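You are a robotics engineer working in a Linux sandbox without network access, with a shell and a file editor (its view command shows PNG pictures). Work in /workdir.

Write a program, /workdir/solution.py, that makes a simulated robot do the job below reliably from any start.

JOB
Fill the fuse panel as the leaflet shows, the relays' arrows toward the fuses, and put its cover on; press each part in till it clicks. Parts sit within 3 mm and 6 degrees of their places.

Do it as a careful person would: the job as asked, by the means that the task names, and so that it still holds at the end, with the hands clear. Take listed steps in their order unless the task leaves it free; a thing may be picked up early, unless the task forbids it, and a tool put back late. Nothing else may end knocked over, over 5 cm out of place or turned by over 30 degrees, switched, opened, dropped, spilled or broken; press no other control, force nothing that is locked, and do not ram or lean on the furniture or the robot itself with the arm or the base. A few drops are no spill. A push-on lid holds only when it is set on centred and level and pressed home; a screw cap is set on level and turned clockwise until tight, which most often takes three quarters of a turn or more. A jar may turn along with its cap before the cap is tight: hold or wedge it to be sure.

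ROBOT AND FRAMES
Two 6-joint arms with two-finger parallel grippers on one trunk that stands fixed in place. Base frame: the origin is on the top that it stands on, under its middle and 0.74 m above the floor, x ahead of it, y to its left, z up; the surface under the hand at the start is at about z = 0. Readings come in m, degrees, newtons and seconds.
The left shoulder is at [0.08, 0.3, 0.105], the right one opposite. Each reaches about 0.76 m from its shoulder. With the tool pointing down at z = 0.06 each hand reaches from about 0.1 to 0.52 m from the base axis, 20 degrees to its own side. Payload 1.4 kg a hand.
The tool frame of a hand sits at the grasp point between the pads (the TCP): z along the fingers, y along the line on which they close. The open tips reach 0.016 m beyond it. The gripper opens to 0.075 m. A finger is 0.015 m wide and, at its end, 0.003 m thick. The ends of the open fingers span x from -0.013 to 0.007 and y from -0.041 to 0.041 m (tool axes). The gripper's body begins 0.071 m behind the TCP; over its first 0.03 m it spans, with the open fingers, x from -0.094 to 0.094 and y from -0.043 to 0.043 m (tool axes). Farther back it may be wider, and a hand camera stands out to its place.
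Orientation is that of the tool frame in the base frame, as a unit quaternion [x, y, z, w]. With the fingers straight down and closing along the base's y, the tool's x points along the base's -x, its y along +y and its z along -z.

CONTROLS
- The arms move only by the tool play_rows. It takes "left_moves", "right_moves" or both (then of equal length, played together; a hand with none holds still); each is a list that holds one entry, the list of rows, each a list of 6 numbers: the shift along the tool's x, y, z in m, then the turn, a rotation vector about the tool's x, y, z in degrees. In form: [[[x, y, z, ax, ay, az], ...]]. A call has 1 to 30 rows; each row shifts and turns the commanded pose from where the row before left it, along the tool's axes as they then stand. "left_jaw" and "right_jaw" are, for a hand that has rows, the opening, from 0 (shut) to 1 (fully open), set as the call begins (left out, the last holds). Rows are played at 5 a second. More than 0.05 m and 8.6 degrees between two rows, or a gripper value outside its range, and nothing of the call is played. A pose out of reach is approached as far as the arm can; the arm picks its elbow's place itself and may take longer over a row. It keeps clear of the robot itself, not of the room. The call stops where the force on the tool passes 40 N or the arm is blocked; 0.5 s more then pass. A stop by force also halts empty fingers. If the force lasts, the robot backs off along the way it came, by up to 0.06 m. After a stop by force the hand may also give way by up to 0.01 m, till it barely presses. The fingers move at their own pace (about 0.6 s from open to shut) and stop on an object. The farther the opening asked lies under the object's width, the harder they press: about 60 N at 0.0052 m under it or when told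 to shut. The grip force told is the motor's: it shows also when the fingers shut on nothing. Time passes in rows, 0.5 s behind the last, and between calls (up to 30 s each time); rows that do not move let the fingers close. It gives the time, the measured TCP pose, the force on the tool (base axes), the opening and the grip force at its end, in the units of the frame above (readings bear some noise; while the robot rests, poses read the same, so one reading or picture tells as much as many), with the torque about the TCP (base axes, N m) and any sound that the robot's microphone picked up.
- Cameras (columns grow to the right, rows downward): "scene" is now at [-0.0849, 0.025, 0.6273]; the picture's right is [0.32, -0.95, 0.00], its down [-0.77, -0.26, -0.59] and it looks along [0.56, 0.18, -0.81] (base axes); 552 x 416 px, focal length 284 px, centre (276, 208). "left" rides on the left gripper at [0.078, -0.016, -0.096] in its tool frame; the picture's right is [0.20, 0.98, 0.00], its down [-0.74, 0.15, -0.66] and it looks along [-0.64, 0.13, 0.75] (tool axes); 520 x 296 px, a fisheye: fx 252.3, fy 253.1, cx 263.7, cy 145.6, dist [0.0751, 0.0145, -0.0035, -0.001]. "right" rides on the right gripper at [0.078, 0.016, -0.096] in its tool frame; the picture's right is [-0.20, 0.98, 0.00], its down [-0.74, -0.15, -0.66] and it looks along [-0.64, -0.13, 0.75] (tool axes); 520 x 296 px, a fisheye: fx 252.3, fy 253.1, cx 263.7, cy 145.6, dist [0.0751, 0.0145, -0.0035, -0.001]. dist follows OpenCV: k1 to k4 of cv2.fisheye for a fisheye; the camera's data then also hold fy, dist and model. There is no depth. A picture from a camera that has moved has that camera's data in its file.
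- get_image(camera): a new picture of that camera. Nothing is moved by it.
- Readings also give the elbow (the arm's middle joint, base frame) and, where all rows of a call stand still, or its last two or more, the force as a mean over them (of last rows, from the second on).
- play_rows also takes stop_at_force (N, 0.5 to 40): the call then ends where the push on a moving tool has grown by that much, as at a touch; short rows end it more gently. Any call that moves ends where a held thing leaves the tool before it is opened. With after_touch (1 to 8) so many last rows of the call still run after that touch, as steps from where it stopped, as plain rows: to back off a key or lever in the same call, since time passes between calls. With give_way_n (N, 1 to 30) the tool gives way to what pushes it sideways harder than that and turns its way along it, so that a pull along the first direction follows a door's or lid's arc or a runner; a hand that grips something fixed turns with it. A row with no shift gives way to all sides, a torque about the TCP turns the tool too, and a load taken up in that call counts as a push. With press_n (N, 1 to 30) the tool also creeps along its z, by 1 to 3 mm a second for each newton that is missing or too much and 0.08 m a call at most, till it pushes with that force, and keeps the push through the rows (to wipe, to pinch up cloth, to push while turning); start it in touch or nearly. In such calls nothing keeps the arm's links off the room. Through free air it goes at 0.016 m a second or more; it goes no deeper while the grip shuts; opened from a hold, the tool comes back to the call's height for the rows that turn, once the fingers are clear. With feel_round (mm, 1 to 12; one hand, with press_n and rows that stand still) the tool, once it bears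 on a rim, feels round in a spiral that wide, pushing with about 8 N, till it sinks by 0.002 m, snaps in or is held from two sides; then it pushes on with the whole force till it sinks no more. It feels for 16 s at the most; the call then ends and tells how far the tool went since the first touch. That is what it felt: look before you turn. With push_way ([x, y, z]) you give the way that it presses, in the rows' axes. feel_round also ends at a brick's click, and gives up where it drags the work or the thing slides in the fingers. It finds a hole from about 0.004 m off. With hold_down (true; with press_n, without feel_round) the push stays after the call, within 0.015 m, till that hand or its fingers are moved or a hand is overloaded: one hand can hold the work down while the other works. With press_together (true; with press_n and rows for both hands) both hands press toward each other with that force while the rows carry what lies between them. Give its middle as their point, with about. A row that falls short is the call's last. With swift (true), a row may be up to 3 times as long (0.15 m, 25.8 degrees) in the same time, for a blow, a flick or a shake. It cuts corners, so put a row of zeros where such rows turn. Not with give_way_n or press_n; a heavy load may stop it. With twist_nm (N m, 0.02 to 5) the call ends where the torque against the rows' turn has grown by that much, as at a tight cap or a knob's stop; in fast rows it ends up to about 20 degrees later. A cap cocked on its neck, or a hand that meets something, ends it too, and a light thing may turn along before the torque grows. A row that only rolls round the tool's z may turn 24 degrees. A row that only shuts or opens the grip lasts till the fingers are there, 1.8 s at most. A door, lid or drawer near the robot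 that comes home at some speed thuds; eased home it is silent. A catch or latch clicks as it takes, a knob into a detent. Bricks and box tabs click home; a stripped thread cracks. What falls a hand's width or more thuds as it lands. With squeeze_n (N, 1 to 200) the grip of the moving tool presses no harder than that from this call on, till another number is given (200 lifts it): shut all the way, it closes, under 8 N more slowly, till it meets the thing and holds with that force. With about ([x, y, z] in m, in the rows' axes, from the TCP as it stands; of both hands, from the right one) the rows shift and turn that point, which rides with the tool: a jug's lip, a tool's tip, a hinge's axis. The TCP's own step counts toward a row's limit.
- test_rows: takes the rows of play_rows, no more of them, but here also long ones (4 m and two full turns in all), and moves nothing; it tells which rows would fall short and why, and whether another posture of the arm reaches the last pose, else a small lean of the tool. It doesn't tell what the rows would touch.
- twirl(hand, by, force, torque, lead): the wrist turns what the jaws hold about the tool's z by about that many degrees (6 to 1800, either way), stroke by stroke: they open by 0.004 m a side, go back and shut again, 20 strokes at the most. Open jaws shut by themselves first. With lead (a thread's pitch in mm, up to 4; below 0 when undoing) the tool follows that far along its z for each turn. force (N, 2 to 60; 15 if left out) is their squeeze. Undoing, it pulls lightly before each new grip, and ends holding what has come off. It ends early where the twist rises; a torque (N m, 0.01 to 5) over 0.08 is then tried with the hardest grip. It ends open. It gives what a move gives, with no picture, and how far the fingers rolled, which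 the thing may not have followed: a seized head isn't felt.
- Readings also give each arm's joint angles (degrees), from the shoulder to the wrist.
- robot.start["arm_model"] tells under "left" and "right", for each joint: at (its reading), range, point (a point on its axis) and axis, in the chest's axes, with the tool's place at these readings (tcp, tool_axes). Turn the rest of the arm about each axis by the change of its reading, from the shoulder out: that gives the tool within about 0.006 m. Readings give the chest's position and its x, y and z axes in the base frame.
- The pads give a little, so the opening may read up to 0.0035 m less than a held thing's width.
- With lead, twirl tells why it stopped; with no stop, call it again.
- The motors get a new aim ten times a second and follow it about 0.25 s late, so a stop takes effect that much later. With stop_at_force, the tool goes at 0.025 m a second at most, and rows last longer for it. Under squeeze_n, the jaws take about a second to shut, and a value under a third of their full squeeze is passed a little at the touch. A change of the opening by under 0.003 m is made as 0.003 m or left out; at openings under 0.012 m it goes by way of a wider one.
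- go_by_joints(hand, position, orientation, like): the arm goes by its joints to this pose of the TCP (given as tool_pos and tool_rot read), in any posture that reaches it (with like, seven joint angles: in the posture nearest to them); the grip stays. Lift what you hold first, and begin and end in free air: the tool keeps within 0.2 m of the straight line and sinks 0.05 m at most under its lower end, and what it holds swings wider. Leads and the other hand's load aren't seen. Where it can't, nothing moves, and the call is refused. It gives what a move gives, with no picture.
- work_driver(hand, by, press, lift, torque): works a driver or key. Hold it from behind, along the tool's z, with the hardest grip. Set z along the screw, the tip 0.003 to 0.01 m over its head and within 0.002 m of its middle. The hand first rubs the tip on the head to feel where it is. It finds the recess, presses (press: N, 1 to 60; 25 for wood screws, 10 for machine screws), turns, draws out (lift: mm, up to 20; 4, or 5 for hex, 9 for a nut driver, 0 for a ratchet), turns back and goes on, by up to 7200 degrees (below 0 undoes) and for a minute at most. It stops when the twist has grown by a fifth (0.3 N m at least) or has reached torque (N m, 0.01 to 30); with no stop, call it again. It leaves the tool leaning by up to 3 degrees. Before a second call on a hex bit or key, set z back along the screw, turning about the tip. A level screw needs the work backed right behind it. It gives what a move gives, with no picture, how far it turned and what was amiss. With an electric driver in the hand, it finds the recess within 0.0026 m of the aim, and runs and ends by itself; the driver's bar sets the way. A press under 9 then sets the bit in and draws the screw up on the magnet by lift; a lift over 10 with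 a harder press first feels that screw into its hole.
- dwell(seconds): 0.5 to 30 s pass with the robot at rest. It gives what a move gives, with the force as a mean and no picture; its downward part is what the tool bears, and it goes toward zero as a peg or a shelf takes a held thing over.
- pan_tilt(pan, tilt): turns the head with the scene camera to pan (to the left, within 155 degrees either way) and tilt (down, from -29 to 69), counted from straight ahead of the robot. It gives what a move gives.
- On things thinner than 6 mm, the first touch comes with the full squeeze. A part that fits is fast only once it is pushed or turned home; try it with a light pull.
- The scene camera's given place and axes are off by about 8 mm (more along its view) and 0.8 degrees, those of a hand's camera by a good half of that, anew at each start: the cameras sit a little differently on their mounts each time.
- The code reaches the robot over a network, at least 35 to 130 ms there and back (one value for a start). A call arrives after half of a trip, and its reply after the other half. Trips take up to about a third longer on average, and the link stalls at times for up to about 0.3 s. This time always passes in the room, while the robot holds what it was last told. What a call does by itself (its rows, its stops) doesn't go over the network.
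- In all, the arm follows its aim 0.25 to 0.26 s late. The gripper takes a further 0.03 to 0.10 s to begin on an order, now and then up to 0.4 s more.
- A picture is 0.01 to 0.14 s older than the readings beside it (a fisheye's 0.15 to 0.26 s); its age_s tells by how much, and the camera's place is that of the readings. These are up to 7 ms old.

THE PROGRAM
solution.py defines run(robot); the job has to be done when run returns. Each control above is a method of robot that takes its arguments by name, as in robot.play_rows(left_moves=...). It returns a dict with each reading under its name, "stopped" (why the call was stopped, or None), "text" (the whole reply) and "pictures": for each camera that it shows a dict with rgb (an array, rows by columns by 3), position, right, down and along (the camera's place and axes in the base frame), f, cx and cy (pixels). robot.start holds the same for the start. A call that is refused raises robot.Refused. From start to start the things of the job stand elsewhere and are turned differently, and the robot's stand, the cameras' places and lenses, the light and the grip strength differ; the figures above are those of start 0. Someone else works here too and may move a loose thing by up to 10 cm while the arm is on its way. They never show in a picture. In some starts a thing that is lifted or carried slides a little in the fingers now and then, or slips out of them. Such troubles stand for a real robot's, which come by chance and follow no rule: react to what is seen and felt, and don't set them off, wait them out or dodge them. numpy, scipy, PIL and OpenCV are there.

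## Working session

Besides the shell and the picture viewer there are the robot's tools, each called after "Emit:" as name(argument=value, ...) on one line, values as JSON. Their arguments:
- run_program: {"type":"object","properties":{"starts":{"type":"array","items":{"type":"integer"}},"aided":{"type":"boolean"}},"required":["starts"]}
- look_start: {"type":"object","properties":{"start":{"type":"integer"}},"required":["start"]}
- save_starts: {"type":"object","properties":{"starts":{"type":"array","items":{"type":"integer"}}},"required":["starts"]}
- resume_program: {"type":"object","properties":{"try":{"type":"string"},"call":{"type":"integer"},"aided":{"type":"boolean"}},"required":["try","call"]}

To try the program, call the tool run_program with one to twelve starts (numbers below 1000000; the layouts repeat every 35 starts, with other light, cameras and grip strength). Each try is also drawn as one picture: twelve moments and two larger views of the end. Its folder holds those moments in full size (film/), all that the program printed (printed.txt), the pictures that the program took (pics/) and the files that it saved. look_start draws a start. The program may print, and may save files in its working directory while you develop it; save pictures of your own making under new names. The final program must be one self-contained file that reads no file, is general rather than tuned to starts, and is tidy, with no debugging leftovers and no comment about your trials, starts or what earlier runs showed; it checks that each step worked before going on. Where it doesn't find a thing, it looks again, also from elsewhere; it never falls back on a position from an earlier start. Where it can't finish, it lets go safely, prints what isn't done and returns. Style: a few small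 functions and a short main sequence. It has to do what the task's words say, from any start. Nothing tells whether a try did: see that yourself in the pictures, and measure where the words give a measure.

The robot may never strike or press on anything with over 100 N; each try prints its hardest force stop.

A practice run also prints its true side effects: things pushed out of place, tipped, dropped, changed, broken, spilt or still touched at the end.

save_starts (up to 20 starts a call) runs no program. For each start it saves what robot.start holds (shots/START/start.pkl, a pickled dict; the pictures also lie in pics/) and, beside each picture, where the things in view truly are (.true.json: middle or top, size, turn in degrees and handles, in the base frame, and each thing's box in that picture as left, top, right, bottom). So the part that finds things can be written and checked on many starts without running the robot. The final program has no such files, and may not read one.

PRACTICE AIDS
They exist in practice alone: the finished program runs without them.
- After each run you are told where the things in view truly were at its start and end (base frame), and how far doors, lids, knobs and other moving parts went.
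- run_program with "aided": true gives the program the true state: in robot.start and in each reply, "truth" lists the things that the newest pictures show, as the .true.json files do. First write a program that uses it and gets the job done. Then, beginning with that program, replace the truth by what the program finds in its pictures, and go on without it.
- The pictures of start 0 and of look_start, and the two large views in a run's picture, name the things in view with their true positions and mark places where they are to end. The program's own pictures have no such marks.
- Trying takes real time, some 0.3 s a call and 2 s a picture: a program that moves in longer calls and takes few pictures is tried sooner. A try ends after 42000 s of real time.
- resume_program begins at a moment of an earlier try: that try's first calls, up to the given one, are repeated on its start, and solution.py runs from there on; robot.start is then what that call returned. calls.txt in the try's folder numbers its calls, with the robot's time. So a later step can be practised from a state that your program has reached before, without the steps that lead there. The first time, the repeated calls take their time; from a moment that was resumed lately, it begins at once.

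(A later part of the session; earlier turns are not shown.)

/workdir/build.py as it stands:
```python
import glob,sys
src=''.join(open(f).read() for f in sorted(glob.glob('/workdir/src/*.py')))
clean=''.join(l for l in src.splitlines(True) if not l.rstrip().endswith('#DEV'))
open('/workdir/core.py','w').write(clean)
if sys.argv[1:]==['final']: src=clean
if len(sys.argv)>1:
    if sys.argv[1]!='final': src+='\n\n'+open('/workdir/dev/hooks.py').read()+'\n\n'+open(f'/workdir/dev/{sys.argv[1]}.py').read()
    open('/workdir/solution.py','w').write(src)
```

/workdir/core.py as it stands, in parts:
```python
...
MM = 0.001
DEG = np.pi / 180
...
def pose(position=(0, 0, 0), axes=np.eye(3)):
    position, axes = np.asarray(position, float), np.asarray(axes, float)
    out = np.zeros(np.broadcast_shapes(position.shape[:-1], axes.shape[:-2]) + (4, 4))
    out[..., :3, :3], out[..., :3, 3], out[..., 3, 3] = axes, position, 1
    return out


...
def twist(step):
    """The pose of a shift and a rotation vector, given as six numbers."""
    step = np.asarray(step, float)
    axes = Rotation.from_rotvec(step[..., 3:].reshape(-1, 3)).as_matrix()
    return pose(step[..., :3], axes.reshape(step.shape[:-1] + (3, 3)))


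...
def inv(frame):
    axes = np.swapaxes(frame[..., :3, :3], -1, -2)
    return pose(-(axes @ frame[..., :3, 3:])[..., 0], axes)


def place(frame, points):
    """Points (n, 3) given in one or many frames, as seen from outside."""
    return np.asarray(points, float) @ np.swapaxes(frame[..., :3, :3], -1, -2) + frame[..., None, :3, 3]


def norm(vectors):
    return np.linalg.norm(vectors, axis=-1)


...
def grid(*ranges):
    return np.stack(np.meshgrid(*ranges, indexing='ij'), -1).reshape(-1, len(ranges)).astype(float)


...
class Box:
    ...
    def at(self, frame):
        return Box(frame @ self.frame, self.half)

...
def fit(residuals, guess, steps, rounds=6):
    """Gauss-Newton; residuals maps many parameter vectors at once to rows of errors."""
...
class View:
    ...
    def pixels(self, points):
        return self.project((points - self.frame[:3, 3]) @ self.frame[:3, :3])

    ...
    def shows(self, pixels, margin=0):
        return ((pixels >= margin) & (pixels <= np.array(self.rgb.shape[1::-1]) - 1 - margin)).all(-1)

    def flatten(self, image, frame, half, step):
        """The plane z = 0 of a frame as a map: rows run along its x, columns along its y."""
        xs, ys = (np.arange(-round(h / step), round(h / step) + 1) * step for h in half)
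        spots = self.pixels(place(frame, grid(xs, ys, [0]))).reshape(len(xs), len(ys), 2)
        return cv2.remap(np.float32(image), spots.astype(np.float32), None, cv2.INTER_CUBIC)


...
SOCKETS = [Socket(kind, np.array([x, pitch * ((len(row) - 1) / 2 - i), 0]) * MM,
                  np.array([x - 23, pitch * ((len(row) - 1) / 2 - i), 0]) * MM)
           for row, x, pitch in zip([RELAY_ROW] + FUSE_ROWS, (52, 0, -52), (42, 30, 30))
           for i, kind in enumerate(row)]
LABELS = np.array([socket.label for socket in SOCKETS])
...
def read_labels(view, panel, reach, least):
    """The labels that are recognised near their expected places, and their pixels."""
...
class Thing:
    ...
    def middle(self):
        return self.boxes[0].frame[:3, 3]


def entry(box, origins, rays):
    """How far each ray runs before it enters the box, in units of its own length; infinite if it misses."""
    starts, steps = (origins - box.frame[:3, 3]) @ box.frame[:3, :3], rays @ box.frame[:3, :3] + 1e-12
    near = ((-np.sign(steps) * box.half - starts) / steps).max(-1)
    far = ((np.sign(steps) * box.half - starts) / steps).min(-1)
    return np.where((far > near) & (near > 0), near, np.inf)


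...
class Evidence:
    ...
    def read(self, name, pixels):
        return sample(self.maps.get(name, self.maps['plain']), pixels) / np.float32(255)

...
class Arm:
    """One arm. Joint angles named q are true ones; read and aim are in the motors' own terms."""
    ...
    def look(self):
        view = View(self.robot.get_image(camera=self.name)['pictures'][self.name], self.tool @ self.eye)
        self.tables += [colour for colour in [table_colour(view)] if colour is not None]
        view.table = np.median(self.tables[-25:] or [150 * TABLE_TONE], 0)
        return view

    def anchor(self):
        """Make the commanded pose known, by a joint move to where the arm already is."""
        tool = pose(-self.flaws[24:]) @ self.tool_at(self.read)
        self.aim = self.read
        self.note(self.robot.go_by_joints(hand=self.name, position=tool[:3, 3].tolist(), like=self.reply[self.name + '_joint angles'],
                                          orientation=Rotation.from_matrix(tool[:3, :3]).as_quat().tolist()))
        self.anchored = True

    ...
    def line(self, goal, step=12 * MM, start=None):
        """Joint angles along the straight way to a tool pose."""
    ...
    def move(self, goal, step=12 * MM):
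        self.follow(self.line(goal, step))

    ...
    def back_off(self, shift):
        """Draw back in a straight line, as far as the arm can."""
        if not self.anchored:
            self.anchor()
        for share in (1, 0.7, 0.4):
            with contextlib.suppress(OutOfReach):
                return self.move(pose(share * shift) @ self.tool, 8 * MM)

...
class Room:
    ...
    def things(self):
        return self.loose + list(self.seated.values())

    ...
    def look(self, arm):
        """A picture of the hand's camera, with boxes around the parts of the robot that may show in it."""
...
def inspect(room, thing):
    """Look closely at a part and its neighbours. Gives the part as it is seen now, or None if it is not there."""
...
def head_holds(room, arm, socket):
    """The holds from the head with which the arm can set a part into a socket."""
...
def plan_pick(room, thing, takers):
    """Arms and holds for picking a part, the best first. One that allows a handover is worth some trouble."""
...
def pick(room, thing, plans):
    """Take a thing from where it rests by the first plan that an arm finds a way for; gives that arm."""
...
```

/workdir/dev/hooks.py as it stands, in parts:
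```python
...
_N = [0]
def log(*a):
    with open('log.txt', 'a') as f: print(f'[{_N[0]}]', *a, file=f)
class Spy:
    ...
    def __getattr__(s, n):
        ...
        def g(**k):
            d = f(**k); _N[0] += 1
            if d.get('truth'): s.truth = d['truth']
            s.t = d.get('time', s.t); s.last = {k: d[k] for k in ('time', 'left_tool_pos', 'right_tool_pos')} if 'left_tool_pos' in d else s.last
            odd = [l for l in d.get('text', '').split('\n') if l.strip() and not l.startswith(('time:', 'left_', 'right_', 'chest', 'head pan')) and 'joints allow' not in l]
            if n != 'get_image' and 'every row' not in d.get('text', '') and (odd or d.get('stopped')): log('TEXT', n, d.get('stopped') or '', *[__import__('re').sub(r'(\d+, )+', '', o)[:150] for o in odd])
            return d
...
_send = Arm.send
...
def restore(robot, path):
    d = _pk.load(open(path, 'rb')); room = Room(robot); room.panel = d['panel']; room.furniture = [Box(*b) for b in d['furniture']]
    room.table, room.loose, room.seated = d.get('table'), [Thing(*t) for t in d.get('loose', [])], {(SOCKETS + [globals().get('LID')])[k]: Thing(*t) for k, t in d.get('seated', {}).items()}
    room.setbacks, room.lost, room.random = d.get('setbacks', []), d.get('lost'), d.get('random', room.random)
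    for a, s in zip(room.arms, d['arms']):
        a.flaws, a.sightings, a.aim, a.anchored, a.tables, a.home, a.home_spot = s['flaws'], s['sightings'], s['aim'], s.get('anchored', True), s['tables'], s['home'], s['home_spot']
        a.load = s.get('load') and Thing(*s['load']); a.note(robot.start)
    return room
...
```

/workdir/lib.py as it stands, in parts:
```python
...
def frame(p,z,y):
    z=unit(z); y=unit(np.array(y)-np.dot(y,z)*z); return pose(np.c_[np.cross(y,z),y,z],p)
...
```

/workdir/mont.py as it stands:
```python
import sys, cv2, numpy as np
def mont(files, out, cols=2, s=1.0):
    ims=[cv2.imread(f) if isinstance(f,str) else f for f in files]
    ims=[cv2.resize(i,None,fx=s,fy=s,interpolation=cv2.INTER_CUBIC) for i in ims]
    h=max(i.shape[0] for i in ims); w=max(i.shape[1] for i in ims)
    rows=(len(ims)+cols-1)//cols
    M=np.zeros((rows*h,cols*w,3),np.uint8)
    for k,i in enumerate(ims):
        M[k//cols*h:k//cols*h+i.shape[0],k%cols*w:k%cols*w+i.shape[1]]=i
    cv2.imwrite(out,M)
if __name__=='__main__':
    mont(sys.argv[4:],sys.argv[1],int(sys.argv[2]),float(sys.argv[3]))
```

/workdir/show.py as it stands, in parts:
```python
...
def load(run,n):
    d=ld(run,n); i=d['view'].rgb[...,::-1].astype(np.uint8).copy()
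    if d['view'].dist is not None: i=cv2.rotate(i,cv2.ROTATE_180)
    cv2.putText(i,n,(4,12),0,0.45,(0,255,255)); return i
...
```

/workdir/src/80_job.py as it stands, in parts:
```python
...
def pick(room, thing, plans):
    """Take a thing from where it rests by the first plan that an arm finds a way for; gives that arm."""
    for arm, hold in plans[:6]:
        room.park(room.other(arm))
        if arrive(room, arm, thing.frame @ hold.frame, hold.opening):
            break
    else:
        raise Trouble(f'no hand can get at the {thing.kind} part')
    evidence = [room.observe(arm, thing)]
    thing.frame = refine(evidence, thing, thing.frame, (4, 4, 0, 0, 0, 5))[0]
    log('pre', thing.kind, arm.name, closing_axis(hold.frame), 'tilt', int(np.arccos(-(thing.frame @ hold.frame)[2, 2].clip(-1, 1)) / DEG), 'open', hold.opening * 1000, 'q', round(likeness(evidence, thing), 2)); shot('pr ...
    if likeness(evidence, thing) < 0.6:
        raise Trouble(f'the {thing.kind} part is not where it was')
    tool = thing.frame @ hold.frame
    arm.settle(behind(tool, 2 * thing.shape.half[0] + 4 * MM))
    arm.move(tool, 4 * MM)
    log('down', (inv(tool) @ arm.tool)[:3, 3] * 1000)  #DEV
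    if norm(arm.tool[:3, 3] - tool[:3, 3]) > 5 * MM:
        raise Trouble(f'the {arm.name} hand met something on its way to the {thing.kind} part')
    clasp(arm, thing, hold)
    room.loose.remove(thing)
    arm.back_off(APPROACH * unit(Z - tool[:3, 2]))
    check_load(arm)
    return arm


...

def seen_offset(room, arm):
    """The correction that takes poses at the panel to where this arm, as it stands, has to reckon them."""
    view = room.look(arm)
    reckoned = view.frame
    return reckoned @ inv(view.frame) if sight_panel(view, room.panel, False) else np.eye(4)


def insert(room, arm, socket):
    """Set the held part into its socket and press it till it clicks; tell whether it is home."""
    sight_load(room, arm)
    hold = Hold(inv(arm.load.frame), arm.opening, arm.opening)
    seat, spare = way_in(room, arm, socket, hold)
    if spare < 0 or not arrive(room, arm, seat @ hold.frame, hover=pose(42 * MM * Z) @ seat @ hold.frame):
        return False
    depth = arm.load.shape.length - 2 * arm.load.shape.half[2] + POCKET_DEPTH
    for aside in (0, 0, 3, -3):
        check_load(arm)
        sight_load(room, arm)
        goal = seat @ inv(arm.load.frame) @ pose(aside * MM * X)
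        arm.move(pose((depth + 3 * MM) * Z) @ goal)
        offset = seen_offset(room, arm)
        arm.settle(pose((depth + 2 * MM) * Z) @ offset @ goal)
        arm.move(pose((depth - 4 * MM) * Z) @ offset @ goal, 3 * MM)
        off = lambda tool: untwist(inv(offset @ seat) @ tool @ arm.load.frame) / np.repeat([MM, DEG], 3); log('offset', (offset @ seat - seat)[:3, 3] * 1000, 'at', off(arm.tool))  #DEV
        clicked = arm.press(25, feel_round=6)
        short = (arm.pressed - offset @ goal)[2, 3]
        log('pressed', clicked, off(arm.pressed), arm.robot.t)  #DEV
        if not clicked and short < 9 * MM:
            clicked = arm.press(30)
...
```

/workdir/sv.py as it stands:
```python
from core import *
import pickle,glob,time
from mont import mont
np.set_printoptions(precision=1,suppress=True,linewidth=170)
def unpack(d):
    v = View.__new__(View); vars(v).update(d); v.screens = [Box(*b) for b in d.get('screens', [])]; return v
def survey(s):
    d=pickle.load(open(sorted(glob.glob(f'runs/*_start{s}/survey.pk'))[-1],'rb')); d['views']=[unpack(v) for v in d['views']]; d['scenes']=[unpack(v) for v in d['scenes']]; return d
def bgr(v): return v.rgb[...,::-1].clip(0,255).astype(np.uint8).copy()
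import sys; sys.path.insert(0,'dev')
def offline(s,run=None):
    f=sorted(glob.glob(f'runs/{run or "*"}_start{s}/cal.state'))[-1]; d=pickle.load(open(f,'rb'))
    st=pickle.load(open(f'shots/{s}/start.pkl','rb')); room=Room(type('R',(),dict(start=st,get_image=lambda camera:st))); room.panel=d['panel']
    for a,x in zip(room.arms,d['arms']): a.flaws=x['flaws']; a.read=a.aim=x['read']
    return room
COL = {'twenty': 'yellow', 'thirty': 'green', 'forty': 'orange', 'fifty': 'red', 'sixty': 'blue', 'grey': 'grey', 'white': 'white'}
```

View /workdir/v/a.png

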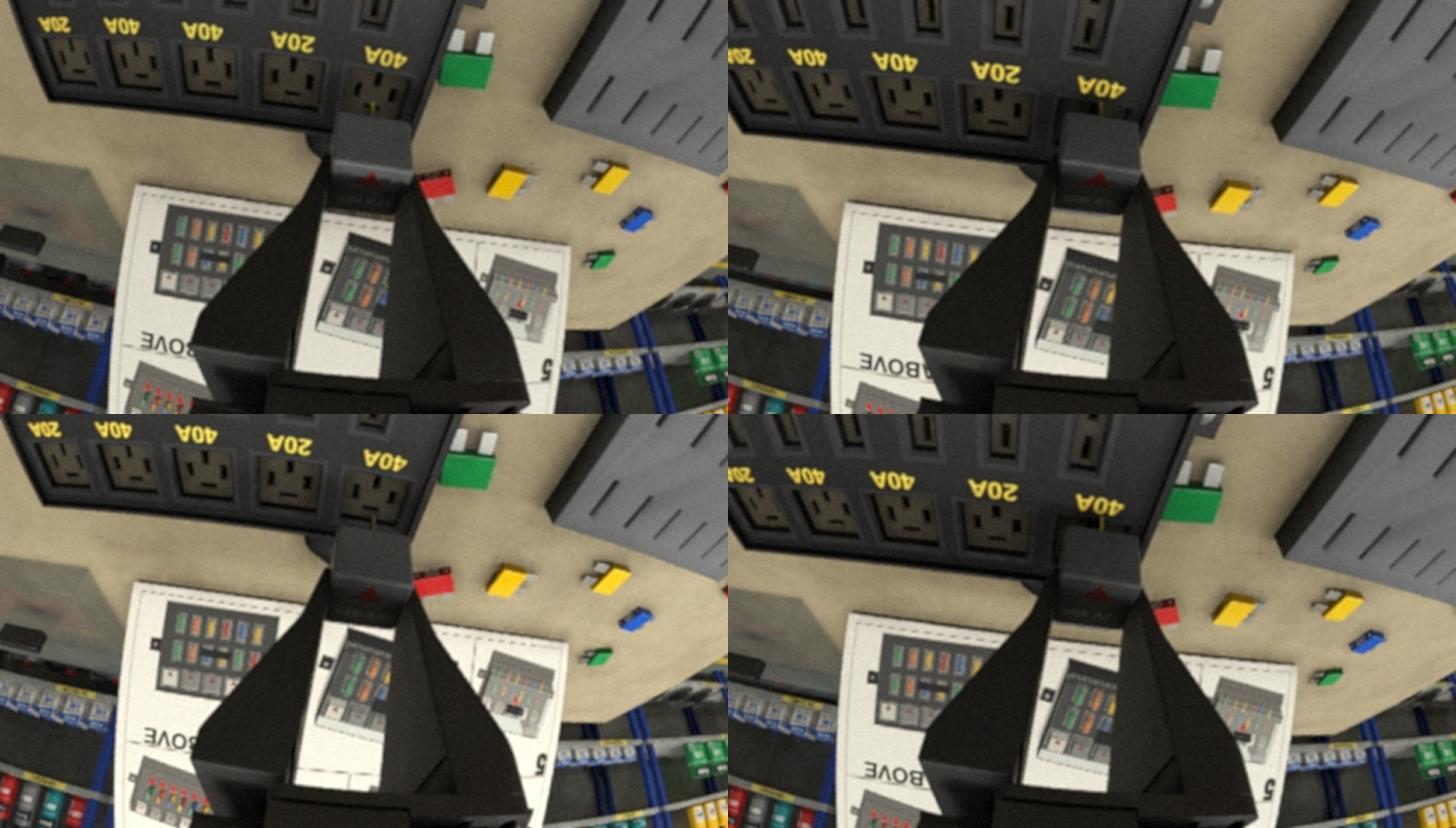

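```bash
cd /workdir; python3 - <<'E'
s=open('src/80_job.py').read()
a=s.index('def seen_offset'); b=s.index('def insert')
s=s[:a]+'''def seen_offset(room, arm, view):
    """The correction that takes poses at the panel to where this arm, as it stands, has to reckon them."""
    tool, eye, offset = arm.tool, view.frame, np.eye(4)
    corners = place(room.panel @ pose(LABELS), grid((-4, 4), (-10, 10), [0]) * MM) - eye[:3, 3]
    screens = view.screens + [box for thing in room.things() for box in thing.boxes]
    screens += [box.at(tool) for box in arm.load.boxes] if arm.load else []
    clear = np.all([entry(box, eye[:3, 3], corners).min(-1) > 1 for box in screens], 0)
    for reach, least in ((8 * MM, 0.66), (2 * MM, 0.75)):
        found, spots = read_labels(view, offset @ room.panel, reach, least)
        if not clear[found].any():
            break
        points, spots = place(room.panel, LABELS[found[clear[found]]]), spots[clear[found]]

        def misses(steps):
            errors = view.pixels(place(tool @ twist(steps) @ inv(tool), points)) - spots
            return np.concatenate([errors.reshape(len(steps), -1) / 0.4, steps / np.repeat([3 * MM, 0.6 * DEG], 3)], 1)

        step = fit(misses, np.zeros(6), np.full(6, 1e-5), 10)
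        offset = tool @ twist(step) @ inv(tool)
        log('labels', found[clear[found]], 'rms', np.sqrt((misses(step[None])[0, :-6] ** 2).mean()).round(2) * 0.4, step / np.repeat([MM, DEG], 3)) if reach < 3 * MM else 0  #DEV
    return offset


'''+s[b:]
s=s.replace("offset = seen_offset(room, arm)","offset = seen_offset(room, arm, room.look(arm))")
open('src/80_job.py','w').write(s)
s=open('dev/hooks.py').read()
s=s.replace("__import__('re').sub(r'(\\d+, )+', '', o)[:150]","__import__('re').sub(r'rows? (\\d+, )+', '', o)[:150]")
open('dev/hooks.py','w').write(s)
E
echo '{"n":2,"tries":3}' > dev/cfg.json; python3 build.py d1
```

```text
(no output)
```

Emit:
resume_program(try="023_start3", call=188)

```text
start 3: the program ran to its end; ended at 555 s after 119 calls; force stops 0; side effects: none; picture: runs/026_start3/film.png
truly, at the start (base frame, m): fifty amp fuse middle [0.477, 0.153, 0.005], turned 30.0 degrees; thirty amp fuse middle [0.545, 0.377, 0.005], turned -72.0 degrees; twenty amp fuse middle [0.427, 0.284, 0.005], turned -90.0 degrees; sixty amp fuse middle [0.47, 0.373, 0.005], turned 84.0 degrees; forty amp fuse middle [0.234, 0.184, 0.005], turned -134.0 degrees; thirty amp fuse middle [0.367, 0.133, 0.005], turned -170.0 degrees; sixty amp fuse middle [0.184, -0.088, 0.005], turned -21.0 degrees; fifty amp fuse middle [0.391, 0.455, 0.005], turned 164.0 degrees; twenty amp fuse middle [0.455, 0.21, 0.005], turned 88.0 degrees; forty amp fuse middle [0.202, 0.021, 0.005], turned -86.0 degrees; thirty amp fuse middle [0.115, 0.018, 0.005], turned -164.0 degrees; grey relay middle [0.159, -0.207, 0.014], turned -145.0 degrees; white relay middle [0.117, -0.045, 0.014], turned 45.0 degrees; grey relay middle [0.395, -0.384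, 0.014], turned -80.0 degrees; grey relay middle [0.439, -0.142, 0.014], turned 155.0 degrees; white relay middle [0.299, -0.462, 0.014], turned -13.0 degrees
truly, at the end (base frame, m): fifty amp fuse middle [0.477, 0.153, 0.005], turned 30.0 degrees; thirty amp fuse middle [0.545, 0.377, 0.005], turned -72.0 degrees; twenty amp fuse middle [0.427, 0.284, 0.005], turned -90.0 degrees; sixty amp fuse middle [0.47, 0.373, 0.005], turned 84.0 degrees; forty amp fuse middle [0.234, 0.184, 0.005], turned -134.0 degrees; thirty amp fuse middle [0.367, 0.133, 0.005], turned -170.0 degrees; twenty amp fuse middle [0.183, 0.41, 0.005], turned 25.0 degrees; sixty amp fuse middle [0.184, -0.088, 0.005], turned -21.0 degrees; fifty amp fuse middle [0.391, 0.455, 0.005], turned 164.0 degrees; twenty amp fuse middle [0.455, 0.21, 0.005], turned 88.0 degrees; forty amp fuse middle [0.202, 0.021, 0.005], turned -86.0 degrees; thirty amp fuse middle [0.115, 0.018, 0.005], turned -164.0 degrees; grey relay middle [0.159, -0.207, 0.014], turned -145.0 degrees; white relay middle [0.117, -0.045, 0.014], turned 45.0 degrees; grey relay middle [0.395, -0.384, 0.014], turned -80.0 degrees; grey relay middle [0.383, 0.084, 0.042], turned -90.0 degrees
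```

```bash
cd /workdir; cat runs/026_start3/log.txt
```

```text
[0] nearest state (0.9000000000000119, '/workdir/states/326.3_0.143_0.147')
[2] === socket 0 grey cpu 0
[11] inspected ('grey', array([ 446.52, -144.61,   12.72]), array([ 0.01, -1.  ,  0.02]), 0.87) 344.8
[14] pre grey right 0 tilt 14 open 44.0 q 0.97
[20] down [ 1.69 -0.13 -1.  ]
[27] offered [ 0.97  0.69 -0.69 -0.78 -1.27  1.46] 1.27 lean 10 [111.78  14.01 118.28]
[40] load [-0.92  0.26  1.92 -0.14 -0.88  0.08] 1.19
[43] load [-0.08 -0.09  0.04 -0.78  0.42 -0.28] 1.12
[45] labels [0 1 2 3] rms 0.10800000000000001 [-1.52 -1.42  0.63  0.31 -0.05 -0.15]
[51] offset [ 1.61 -1.53 -0.42] at [ -0.79   0.55 -13.65  -0.33  -0.05  -0.02]
[52] TEXT play_rows stopped in row 8 (left hand): it sank and bears again, or is held from two sides; the commanded pose is now the measured one the left tool went since the first touch: [0.0023, 0.0004, -0.0111] heard: snap stopped in row 8 (left hand): it sank and bears again, or is held from two sides; the commanded pose is now the measured one
[53] pressed True [-1.91  3.36  2.61  0.38 -0.21 -0.19] 424.6
[55] kept k0 t 427.8
[55] === socket 1 white cpu 19
[60] inspected ('white', array([113.83, -46.86,  14.  ]), array([0., 1., 0.]), 0.84) 439.1
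[63] pre white right 0 tilt 0 open 44.0 q 0.52
[63] TROUBLE the white part is not where it was 446.6
[66] inspected ('white', array([ 292.64, -460.87,   14.  ]), array([-1.,  0.,  0.]), 1.01) 452.2
[69] pre white right 1 tilt 0 open 44.0 q 0.89
[75] down [-2.65  0.59  1.13]
[83] offered [ -0.44   3.06  -1.11   2.93   2.63 -90.58] 1.32 lean 10 [229.52 -32.37 123.63]
[91] offered [ 3.14  0.14  2.17  1.18 -2.79  2.29] 1.09 lean 10 [253.13 -96.08  92.03]
[104] load [-1.95 -0.81  1.16 -0.56 -0.52  0.1 ] 0.69
[107] load [ 0.97  0.76 -1.04 -0.87 -2.94  0.38] 1.14
[109] labels [0 1 2 3 4] rms 0.08000000000000002 [ 0.09 -1.11  0.98  0.15 -0.01 -0.05]
[115] offset [ 0.03 -1.2  -0.96] at [ -0.66   1.36 -14.36  -0.28   0.1   -0.17]
[116] TEXT play_rows stopped in row 8 (left hand): it sank and bears again, or is held from two sides; the commanded pose is now the measured one the left tool went since the first touch: [-0.0009, 0.0006, -0.0067] heard: snap stopped in row 8 (left hand): it sank and bears again, or is held from two sides; the commanded pose is now the measured one
[117] pressed True [ 0.09  0.25 -1.28  0.74 -2.11  0.03] 552.0
[119] kept k1 t 555.2
[119] END 2 555.2 cpu 33
```

```bash
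cd /workdir; echo '{"n":17,"tries":6}' > dev/cfg.json; python3 - <<'E'
s=open('dev/hooks.py').read()
s=s.replace("odd = [l for l in d.get('text', '').split('\\n') if l.strip() and not l.startswith((","odd = [l for l in d.get('text', '').split('\\n') if l.strip() and not l.startswith(('stopped', ")
s=s.replace("d.get('stopped') or '', *[","(d.get('stopped') or '').replace('; the commanded pose is now the measured one', '').replace('it sank and bears again, or is held from two sides', 'sank').replace('stopped in ', ''), *[")
s=s.replace("[:150] for o in odd]","[:150].replace('tool went since the first touch', 'went') for o in odd]")
s=s.replace("print(f'[{_N[0]}]', *a, file=f)","print(f'[{_N[0]}]', *[_f(x) for x in a], file=f)")
s=s.replace("def log(*a):","def _f(x): return ' '.join(map(str, map(_f, x))) if isinstance(x, tuple) else '[' + ' '.join('%.1f' % v for v in x) + ']' if isinstance(x, np.ndarray) and x.dtype.kind == 'f' and x.ndim == 1 else round(float(x), 2) if isinstance(x, (float, np.floating)) else x\ndef log(*a):")
open('dev/hooks.py','w').write(s)
E
python3 build.py d1; tail -1 runs/026_start3/calls.txt; rm -f v/a.png; python3 mont.py v/a.png 4 0.9 runs/026_start3/s00{63,69,83,91}*.jpg
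```

```text
307 555.2 s play_rows
```

View /workdir/v/a.png

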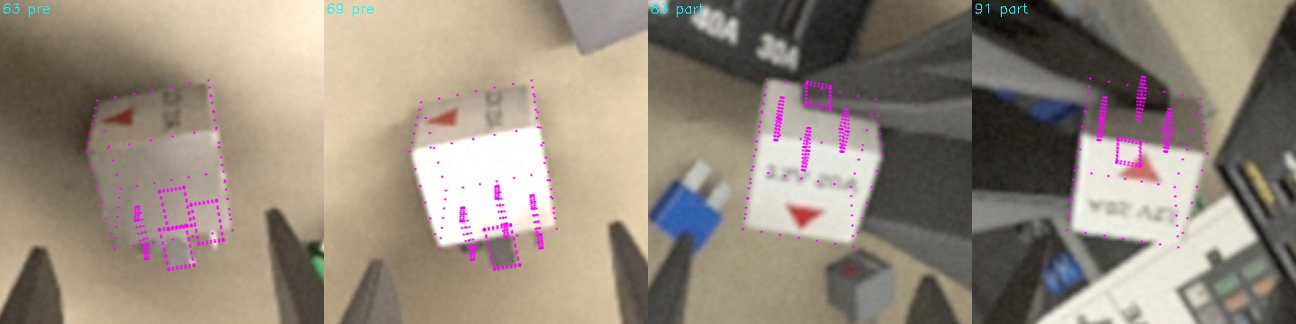

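```bash
cd /workdir; sed -i 's/if likeness(evidence, thing) < 0.6:/if likeness(evidence, thing) < 0.45:/' src/80_job.py; python3 build.py d1; cat > t24.py <<'E'
from sv import *
ims=[]
for f in ['runs/025_start3/s0027_part.pkl','runs/025_start3/s0032_part.pkl','runs/026_start3/s0083_part.pkl','runs/026_start3/s0091_part.pkl','runs/026_start3/s0027_part.pkl']:
    d=pickle.load(open(f,'rb')); v=unpack(d['view']); im=v.flatten(v.rgb,d['frame'],(0.016,0.016),0.000125).clip(0,255).astype(np.uint8)[...,::-1].copy()
    for k in range(-15,16,5): cv2.line(im,(0,128+8*k),(6,128+8*k),(0,255,0)); cv2.line(im,(128+8*k,0),(128+8*k,6),(0,255,0))
    ims.append(im)
mont(ims,'v/a.png',5,1)
E
rm -f v/a.png; python3 t24.py
```

```text
(no output)
```

View /workdir/v/a.png

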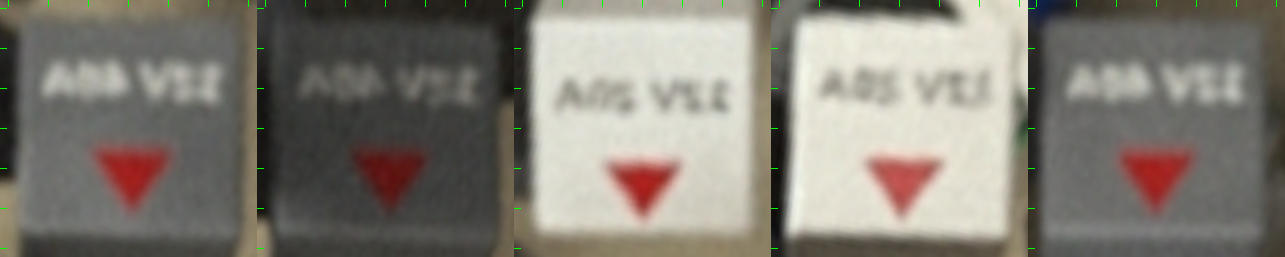

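Emit:
resume_program(try="026_start3", call=307)

```text
start 3: the program ran to its end; ended at 1500 s after 456 calls; force stops 0; side effects: none; picture: runs/027_start3/film.png
truly, at the start (base frame, m): fifty amp fuse middle [0.477, 0.153, 0.005], turned 30.0 degrees; thirty amp fuse middle [0.545, 0.377, 0.005], turned -72.0 degrees; twenty amp fuse middle [0.427, 0.284, 0.005], turned -90.0 degrees; sixty amp fuse middle [0.47, 0.373, 0.005], turned 84.0 degrees; forty amp fuse middle [0.234, 0.184, 0.005], turned -134.0 degrees; thirty amp fuse middle [0.367, 0.133, 0.005], turned -170.0 degrees; sixty amp fuse middle [0.184, -0.088, 0.005], turned -21.0 degrees; fifty amp fuse middle [0.391, 0.455, 0.005], turned 164.0 degrees; twenty amp fuse middle [0.455, 0.21, 0.005], turned 88.0 degrees; forty amp fuse middle [0.202, 0.021, 0.005], turned -86.0 degrees; thirty amp fuse middle [0.115, 0.018, 0.005], turned -164.0 degrees; grey relay middle [0.159, -0.207, 0.014], turned -145.0 degrees; white relay middle [0.117, -0.045, 0.014], turned 45.0 degrees; grey relay middle [0.395, -0.384, 0.014], turned -80.0 degrees; grey relay middle [0.439, -0.142, 0.014], turned 155.0 degrees; white relay middle [0.299, -0.462, 0.014], turned -13.0 degrees
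truly, at the end (base frame, m): fifty amp fuse middle [0.477, 0.153, 0.005], turned 30.0 degrees; thirty amp fuse middle [0.545, 0.377, 0.005], turned -72.0 degrees; twenty amp fuse middle [0.427, 0.284, 0.005], turned -90.0 degrees; sixty amp fuse middle [0.47, 0.373, 0.005], turned 84.0 degrees; forty amp fuse middle [0.234, 0.184, 0.005], turned -134.0 degrees; thirty amp fuse middle [0.367, 0.133, 0.005], turned -170.0 degrees; sixty amp fuse middle [0.184, -0.088, 0.005], turned -21.0 degrees; fifty amp fuse middle [0.39, 0.452, 0.005], turned 165.0 degrees; twenty amp fuse middle [0.455, 0.21, 0.005], turned 88.0 degrees; forty amp fuse middle [0.202, 0.021, 0.005], turned -86.0 degrees; thirty amp fuse middle [0.115, 0.018, 0.005], turned -164.0 degrees; grey relay middle [0.382, -0.084, 0.042], turned -89.0 degrees; white relay middle [0.382, -0.042, 0.042], turned -90.0 degrees; grey relay middle [0.383, 0.0, 0.042], turned -92.0 degrees; grey relay middle [0.383, 0.084, 0.042], turned -90.0 degrees; white relay middle [0.383, 0.042, 0.041], turned -89.0 degrees
```

```bash
cd /workdir; grep -v -e ' load ' -e 'labels' -e 'offset' -e ' down ' runs/027_start3/log.txt | cut -c1-170
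```

```text
[2] === socket 2 grey cpu 0
[7] inspected white [166.1 -202.1 14.0] [-1.0 0.0 0.0] 0.93 566.8
[9] LEAN right 27 [-0.8 0.7 -3.3 0.7 0.0 0.4] [-74.6 -9.5 -2.9 -29.0 1.2 -3.8]
[16] pre white left 1 tilt 30 open 44.0 q 0.86
[22] LEAN left 9 [-1.7 3.2 2.1 -3.5 -0.5 0.3] [-63.2 49.9 -28.9 -25.6 -28.1 102.2]
[22] TROUBLE the left hand met something on its way to the white part 596.5
[35] inspected grey [395.3 -379.2 12.4] [-0.0 -1.0 0.0] 0.76 622.0
[38] pre grey right 0 tilt 1 open 44.0 q 1.07
[51] offered [-2.4 -0.5 -0.4 -1.8 1.3 -1.5] 1.33 lean 19 [251.3 -113.3 124.7]
[71] TEXT play_rows row 8 (left hand): sank the left went: [0.0027, 0.0008, -0.0116] heard: snap
[72] pressed True [-3.5 3.1 2.0 1.3 -2.0 0.0] 692.2
[74] kept k2 t 695.5
[74] === socket 3 grey cpu 20
[86] inspected white [115.7 -48.3 16.0] [-1.0 -0.0 0.0] 0.82 727.1
[92] pre white left 1 tilt 14 open 44.0 q 0.84
[105] offered [-2.2 1.2 -0.8 -1.2 -1.3 -87.5] 1.15 lean 10 [165.5 30.2 119.5]
[131] TEXT play_rows row 8 (right hand): sank the right went: [-0.0023, -0.0013, -0.0061]
[132] pressed False [-2.6 -1.3 -3.7 0.1 -2.3 -0.0] 825.9
[134] again False [-1.7 -2.1 0.3 -1.4 -3.9 0.4] 828.9
[143] TEXT play_rows  the right went: [-0.0004, -0.0013, -0.0034]
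[144] pressed False [-0.5 -4.5 -0.3 -2.8 -1.3 1.6] 856.4
[146] again False [1.6 -2.8 1.6 -4.5 -3.1 1.6] 859.5
[157] TEXT play_rows row 8 (right hand): sank the right went: [0.0014, -0.0008, -0.008]
[158] pressed False [2.9 -1.6 -3.2 -2.0 -3.2 0.2] 876.5
[160] again False [3.4 -3.1 -0.5 -3.5 -4.9 1.0] 879.6
[171] TEXT play_rows  the right went: [-0.0013, 0.0005, 0.0]
[172] pressed False [0.6 2.4 -9.7 -0.6 -3.5 -0.3] 908.6
[174] again False [0.4 -0.7 -8.4 -2.1 -5.4 -0.0] 911.7
[178] laid [79.8 95.6 24.8]
[185] inspected white [91.7 89.1 14.0] [0.0 1.0 0.0] 0.95 937.2
[191] pre white left 0 tilt 0 open 44.0 q 0.77
[205] offered [-0.5 2.1 -2.3 -0.4 6.9 88.7] 1.09 lean 10 [321.5 98.7 93.8]
[226] TEXT play_rows row 8 (right hand): sank the right went: [0.0003, -0.0009, -0.0065] heard: snap
[227] pressed True [0.8 -2.5 -1.5 -2.1 -1.5 -0.3] 1042.0
[229] kept k3 t 1045.2
[229] === socket 4 white cpu 76
[238] inspected grey [165.9 -202.6 13.7] [-0.0 -1.0 0.0] 0.95 1060.9
[244] pre grey left 0 tilt 31 open 44.0 q 1.04
[250] TROUBLE the left hand met something on its way to the grey part 1093.7
[263] inspected grey [168.0 -204.0 14.9] [0.0 -1.0 0.0] 0.95 1123.4
[266] pre grey right 2 tilt 13 open 54.0 q 0.92
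[275] laid [154.3 111.5 17.1]
[290] inspected grey [153.7 107.9 14.2] [-0.0 -1.0 0.0] 0.78 1192.0
[293] pre grey left 0 tilt 2 open 44.0 q 1.08
[298] TROUBLE the left hand met something on its way to the grey part 1211.6
[311] inspected grey [156.0 107.7 14.2] [0.0 -1.0 0.1] 0.89 1240.0
[314] pre grey left 0 tilt 4 open 44.0 q 1.05
[328] offered [0.9 -2.8 -3.2 0.5 3.6 1.7] 1.33 lean 10 [173.0 -44.8 96.8]
[348] TEXT play_rows row 8 (right hand): sank the right went: [0.0001, -0.0005, -0.0083] heard: snap
[349] pressed True [1.0 -0.4 3.6 -1.1 -1.2 -0.4] 1322.0
[351] kept k4 t 1325.4
[351] === socket 5 red cpu 145
[356] inspected red [472.6 147.5 4.5] [-1.0 0.0 0.0] 1.15 1334.9
[359] pre red left 1 tilt 15 open 45.2 q 1.02
[363] LEAN left 3 [0.6 1.1 3.0 -2.0 1.9 -0.8] [-20.7 37.0 -14.3 -29.9 12.1 49.3]
[365] TROUBLE the left hand met something on its way to the red part 1346.4
[369] inspected red [397.9 452.6 4.5] [-1.0 0.0 0.0] 1.26 1351.4
[372] pre red left 1 tilt 14 open 45.2 q 0.96
[378] TROUBLE the left hand met something on its way to the red part 1362.3
[389] inspected red [472.3 148.8 4.6] [-1.0 0.0 0.0] 1.2 1382.4
[392] pre red left 1 tilt 15 open 45.2 q 0.99
[398] TROUBLE the left hand met something on its way to the red part 1397.5
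[408] inspected red [398.7 452.1 5.1] [-1.0 0.0 0.0] 1.14 1414.0
[411] pre red left 1 tilt 14 open 45.2 q 0.94
[416] TROUBLE the left hand met something on its way to the red part 1426.6
[427] inspected red [472.9 148.0 3.2] [-1.0 0.0 0.0] 1.22 1447.7
[430] pre red left 1 tilt 15 open 36.2 q 1.04
[436] TROUBLE the left hand met something on its way to the red part 1461.5
[447] inspected red [397.5 449.4 3.6] [-1.0 0.0 0.0] 1.04 1481.8
[450] pre red left 1 tilt 15 open 45.2 q 0.99
[456] TROUBLE the left hand met something on its way to the red part 1499.5
[456] GAVE UP the red part would not go into its place
[456] END 5 1499.5 cpu 169
```

```bash
cd /workdir; grep -e ' down ' runs/027_start3/log.txt | tr '\n' ' '; echo; sed -n '/^\[105\]/,/^\[174\]/p' runs/027_start3/log.txt | grep -e ' load ' -e 'labels' -e 'offset'; ls runs/027_start3/*.jpg | sed 's/.*s0//' | tr '\n' ' '; rm -f v/a.png; python3 mont.py v/a.png 5 0.8 runs/027_start3/s0{007,016,105,244,293,359,372,113,123,126}*.jpg 2>&1 | tail -1
```

```text
[22] down [-2.2 -4.2 -25.5] [44] down [0.3 -0.6 1.3] [98] down [2.1 -2.1 1.5] [196] down [-1.5 -1.4 2.4] [250] down [-3.1 3.8 -9.7] [270] down [0.2 1.3 1.2] [298] down [-0.1 6.9 1.1] [320] down [2.3 0.1 2.2] [365] down [4.0 -5.4 -8.3] [378] down [-5.2 -7.2 0.8] [398] down [-0.8 -8.5 -11.5] [416] down [-4.3 -8.0 0.5] [436] down [1.5 -1.8 -5.7] [456] down [-2.1 -7.1 1.7] 
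[119] load [-0.3 0.2 1.2 -0.4 4.0 0.0] 0.76
[122] load [-0.5 -0.6 0.7 -0.7 -1.1 0.7] 0.77
[124] labels [0 1 2 3 4] rms 0.1 [0.2 0.8 2.3 -0.3 -0.0 -0.4]
[130] offset [0.3 0.9 -2.3] at [-6.1 0.8 -18.6 -0.3 -1.2 0.1]
[136] load [1.6 0.8 -1.7 -0.1 0.4 0.8] 0.98
[138] labels [0 1 2 3 4] rms 0.12 [-2.0 0.8 0.7 -0.4 -0.1 -0.2]
[142] offset [2.0 1.0 -0.3] at [0.8 -0.6 -13.7 0.2 0.2 0.1]
[148] load [1.1 0.2 -1.3 0.4 1.0 -0.1] 1.09
[150] labels [0 1 2 3 4] rms 0.1 [-1.4 1.2 0.6 -0.5 -0.1 -0.1]
[156] offset [1.5 1.4 -0.3] at [3.7 -1.1 -11.1 0.3 0.2 -0.1]
[162] load [-0.7 0.2 0.5 0.5 -0.2 -0.0] 0.87
[164] labels [0 1 2 3 4] rms 0.08 [-2.7 -0.4 1.2 -0.4 -0.1 0.0]
[170] offset [2.9 -0.2 -0.6] at [-2.2 -0.9 -11.9 0.1 0.1 0.2]
016_pre.jpg 038_pre.jpg 051_part.jpg 056_part.jpg 063_part.jpg 066_part.jpg 092_pre.jpg 105_part.jpg 111_part.jpg 119_part.jpg 122_part.jpg 136_part.jpg 148_part.jpg 162_part.jpg 191_pre.jpg 205_part.jpg 210_part.jpg 217_part.jpg 220_part.jpg 244_pre.jpg 266_pre.jpg 293_pre.jpg 314_pre.jpg 328_part.jpg 331_part.jpg 338_part.jpg 341_part.jpg 359_pre.jpg 372_pre.jpg 392_pre.jpg 411_pre.jpg 430_pre.jpg 450_pre.jpg 
```

```bash
cd /workdir; cat > dev/e9.py <<'E'
def run(robot):
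    import glob
    start = robot.start; robot = Spy(robot); t0 = start['time']
    name = min((abs(float(f.split('/')[-1].split('_')[0]) - t0), f) for f in glob.glob('/workdir/states/*'))[1]
    room = restore(robot, name); L, R = room.arms
    def ls(a, aims, *r, **k):
        _send(a, aims, *r, **k); log('  send', a.name[0], len(aims), 'lean', (a.aim - a.read) / DEG, 'q', a.read / DEG, 'F', np.array(a.reply[a.name + '_wrist_force']))
    Arm.send = ls
    thing = [t for t in room.loose if t.kind == 'red' and t.middle[1] > 0.4][0]
    takers = {arm: head_holds(room, arm, SOCKETS[5]) for arm in room.arms}
    thing = inspect(room, thing)
    try: pick(room, thing, plan_pick(room, thing, takers))
    except Trouble as t: log(t)
    L.back_off(0.04 * Z); T = L.tool; L.anchor(); log('anchored', (L.aim - L.read) / DEG)
    for d in ([0, 0, 0.02], [0.02, 0, 0], [0, 0.02, 0], [0, 0, 0]): L.move(pose(d) @ T); log((L.tool - pose(d) @ T)[:3, 3] * 1000)
E
python3 build.py e9; grep -n ' 1325.4 ' runs/027_start3/calls.txt
```

```text
658:658 1325.4 s play_rows
```

Emit:
resume_program(try="027_start3", call=658)

```text
start 3: the program ran to its end; ended at 1354 s after 22 calls; force stops 0; side effects: none; picture: runs/028_start3/film.png
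truly, at the start (base frame, m): fifty amp fuse middle [0.477, 0.153, 0.005], turned 30.0 degrees; thirty amp fuse middle [0.545, 0.377, 0.005], turned -72.0 degrees; twenty amp fuse middle [0.427, 0.284, 0.005], turned -90.0 degrees; sixty amp fuse middle [0.47, 0.373, 0.005], turned 84.0 degrees; forty amp fuse middle [0.234, 0.184, 0.005], turned -134.0 degrees; thirty amp fuse middle [0.367, 0.133, 0.005], turned -170.0 degrees; sixty amp fuse middle [0.184, -0.088, 0.005], turned -21.0 degrees; fifty amp fuse middle [0.391, 0.455, 0.005], turned 164.0 degrees; twenty amp fuse middle [0.455, 0.21, 0.005], turned 88.0 degrees; forty amp fuse middle [0.202, 0.021, 0.005], turned -86.0 degrees; thirty amp fuse middle [0.115, 0.018, 0.005], turned -164.0 degrees; grey relay middle [0.159, -0.207, 0.014], turned -145.0 degrees; white relay middle [0.117, -0.045, 0.014], turned 45.0 degrees; grey relay middle [0.395, -0.384, 0.014], turned -80.0 degrees; grey relay middle [0.439, -0.142, 0.014], turned 155.0 degrees; white relay middle [0.299, -0.462, 0.014], turned -13.0 degrees
truly, at the end (base frame, m): fifty amp fuse middle [0.477, 0.153, 0.005], turned 30.0 degrees; thirty amp fuse middle [0.545, 0.377, 0.005], turned -72.0 degrees; twenty amp fuse middle [0.427, 0.284, 0.005], turned -90.0 degrees; sixty amp fuse middle [0.47, 0.373, 0.005], turned 84.0 degrees; forty amp fuse middle [0.234, 0.184, 0.005], turned -134.0 degrees; thirty amp fuse middle [0.367, 0.133, 0.005], turned -170.0 degrees; sixty amp fuse middle [0.184, -0.088, 0.005], turned -21.0 degrees; fifty amp fuse middle [0.393, 0.466, 0.015], turned 73.0 degrees; twenty amp fuse middle [0.455, 0.21, 0.005], turned 88.0 degrees; forty amp fuse middle [0.202, 0.021, 0.005], turned -86.0 degrees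; thirty amp fuse middle [0.115, 0.018, 0.005], turned -164.0 degrees; grey relay middle [0.382, -0.084, 0.042], turned -89.0 degrees; white relay middle [0.382, -0.042, 0.042], turned -90.0 degrees; grey relay middle [0.383, 0.0, 0.042], turned -92.0 degrees; grey relay middle [0.383, 0.084, 0.042], turned -90.0 degrees; white relay middle [0.383, 0.042, 0.041], turned -89.0 degrees
```

```bash
cd /workdir; cat runs/028_start3/log.txt
```

```text
[4]   send r 20 lean [-0.1 -0.8 0.5 -0.9 0.5 0.7] q [-75.3 -8.0 -5.1 -27.4 0.8 -2.7] F [1.4 -2.4 3.0]
[6]   send l 9 lean [0.8 0.5 -0.6 0.4 0.9 0.7] q [34.2 39.2 -18.4 -13.7 -8.9 45.6] F [-5.1 -4.8 -0.9]
[9]   send l 16 lean [0.2 -1.7 1.1 -0.9 1.1 -2.0] q [24.8 18.7 7.6 -35.8 -10.8 -37.4] F [4.6 3.7 1.1]
[10] pre red left 1 tilt 15 open 45.2 q 0.96
[11]   send l 3 lean [0.3 0.3 1.8 -1.9 2.3 -1.4] q [24.8 21.5 9.5 -40.0 -10.7 -38.4] F [0.0 -0.8 2.0]
[12]   send l 3 lean [0.3 -1.3 1.5 -1.2 2.5 -1.2] q [24.9 21.4 10.6 -41.7 -9.5 -39.2] F [3.9 1.8 1.5]
[13]   send l 3 lean [0.4 -1.7 1.0 0.2 2.3 -1.3] q [24.8 21.2 11.0 -40.9 -8.9 -39.1] F [3.8 2.4 -0.7]
[14]   send l 3 lean [0.3 -2.0 0.3 -1.0 2.1 -1.1] q [24.9 21.1 9.6 -40.7 -8.7 -39.3] F [-0.2 0.8 -2.6]
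[15]   send l 3 lean [0.4 -1.9 0.9 -1.3 0.9 -1.1] q [24.8 20.7 9.7 -40.8 -10.5 -39.3] F [1.7 0.9 -1.0]
[16]   send l 5 lean [0.4 1.1 1.6 -0.9 1.3 -0.2] q [23.6 22.1 10.8 -43.5 -9.6 -37.9] F [-0.5 0.1 2.4]
[16] down [-8.9 -4.5 -2.0]
[16] the left hand met something on its way to the red part
[17]   send l 5 lean [0.2 -1.8 0.1 0.3 1.4 -0.6] q [23.6 20.4 3.6 -34.5 -10.3 -37.9] F [0.3 -0.8 -2.3]
[18] anchored [0.0 0.0 -0.2 -0.2 -0.1 0.0]
[19]   send l 2 lean [-0.3 -1.4 -0.7 1.0 -0.5 0.5] q [23.3 20.1 -0.1 -30.5 -10.6 -37.6] F [-0.8 0.2 -2.9]
[19] [1.7 0.1 -2.3]
[20]   send l 3 lean [-0.2 0.9 -0.7 -1.1 0.7 0.4] q [22.1 24.6 -2.1 -32.7 -10.1 -36.3] F [-5.2 -1.7 -0.8]
[20] [-0.9 -1.5 -0.4]
[21]   send l 3 lean [0.4 -1.7 1.0 -0.5 -0.9 -0.9] q [26.3 23.1 0.6 -33.4 -10.8 -40.3] F [4.6 2.9 0.4]
[21] [1.1 0.3 -3.2]
[22]   send l 2 lean [-0.3 -1.6 1.0 -1.0 0.7 1.0] q [23.3 21.0 3.4 -34.2 -10.3 -38.1] F [4.7 2.1 0.7]
[22] [-0.5 -0.1 -2.7]
```

```bash
cd /workdir; rm -f v/a.png; python3 mont.py v/a.png 5 0.8 runs/027_start3/s0{016,105,111,119,122,136,148,162,217,220}*.jpg
```

```text
(no output)
```

View /workdir/v/a.png

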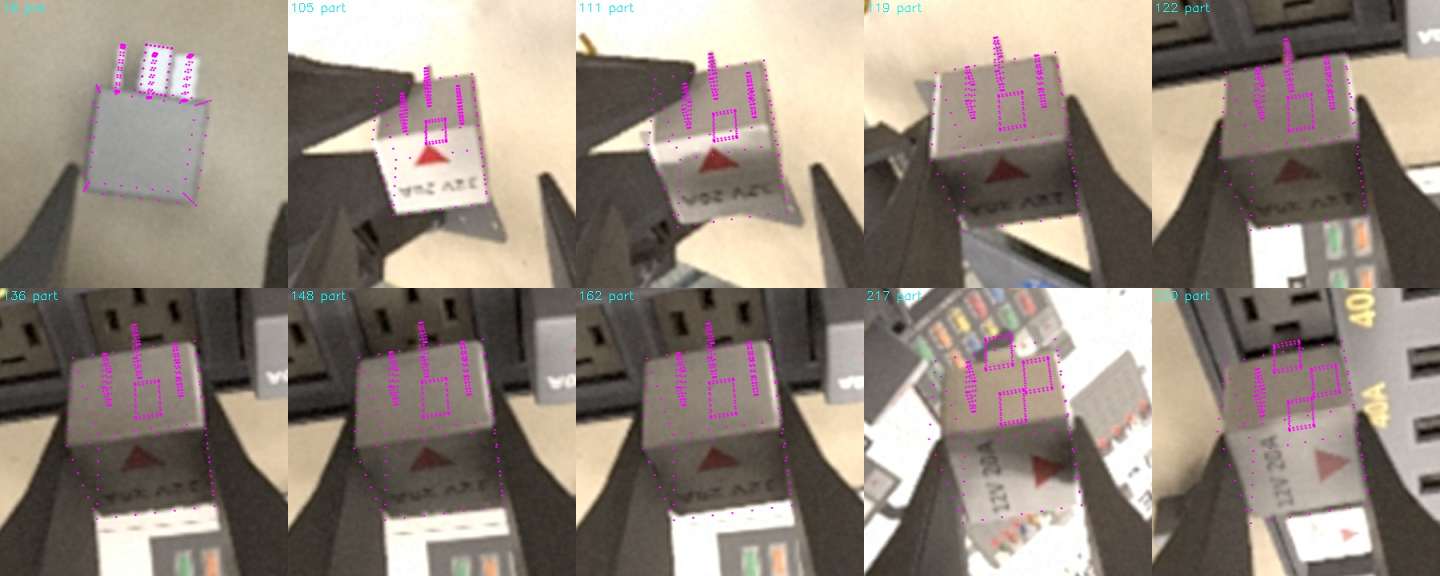

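```bash
cd /workdir; ls v | head -50 | tr '\n' ' '; ls pics | head -20 | tr '\n' ' '
```

```text
a.png b.png c.png d.png 
```

```bash
cd /workdir; cat > t25.py <<'E'
from sv import *
best=[]
for s in (0,3,7,9,12,17,19,20,27,31,32):
    d=survey(s); room=offline(s,'023'); f=pickle.load(open(f'found{s}.pk','rb')); B=Box(*f['furn'][1])
    F=B.frame@pose([-B.half[0],0,0])@pose(axes=np.array([-Z,-Y,-X]).T)
    for v in d['views']+d['scenes']:
        P=place(F,grid((-.12,0,.12),(-.18,0,.18),[0])); px=v.pixels(P); best.append((v.shows(px).mean()**3*norm(px[0]-px[-1]),s,v,F))
best.sort(key=lambda b:-b[0]); ims=[v.flatten(v.rgb,F,(0.17,0.22),0.0006).clip(0,255).astype(np.uint8)[...,::-1].copy() for _,s,v,F in best[:4]]
mont(ims,'v/a.png',2,1)
E
rm -f v/a.png; python3 t25.py
```

```text
(no output)
```

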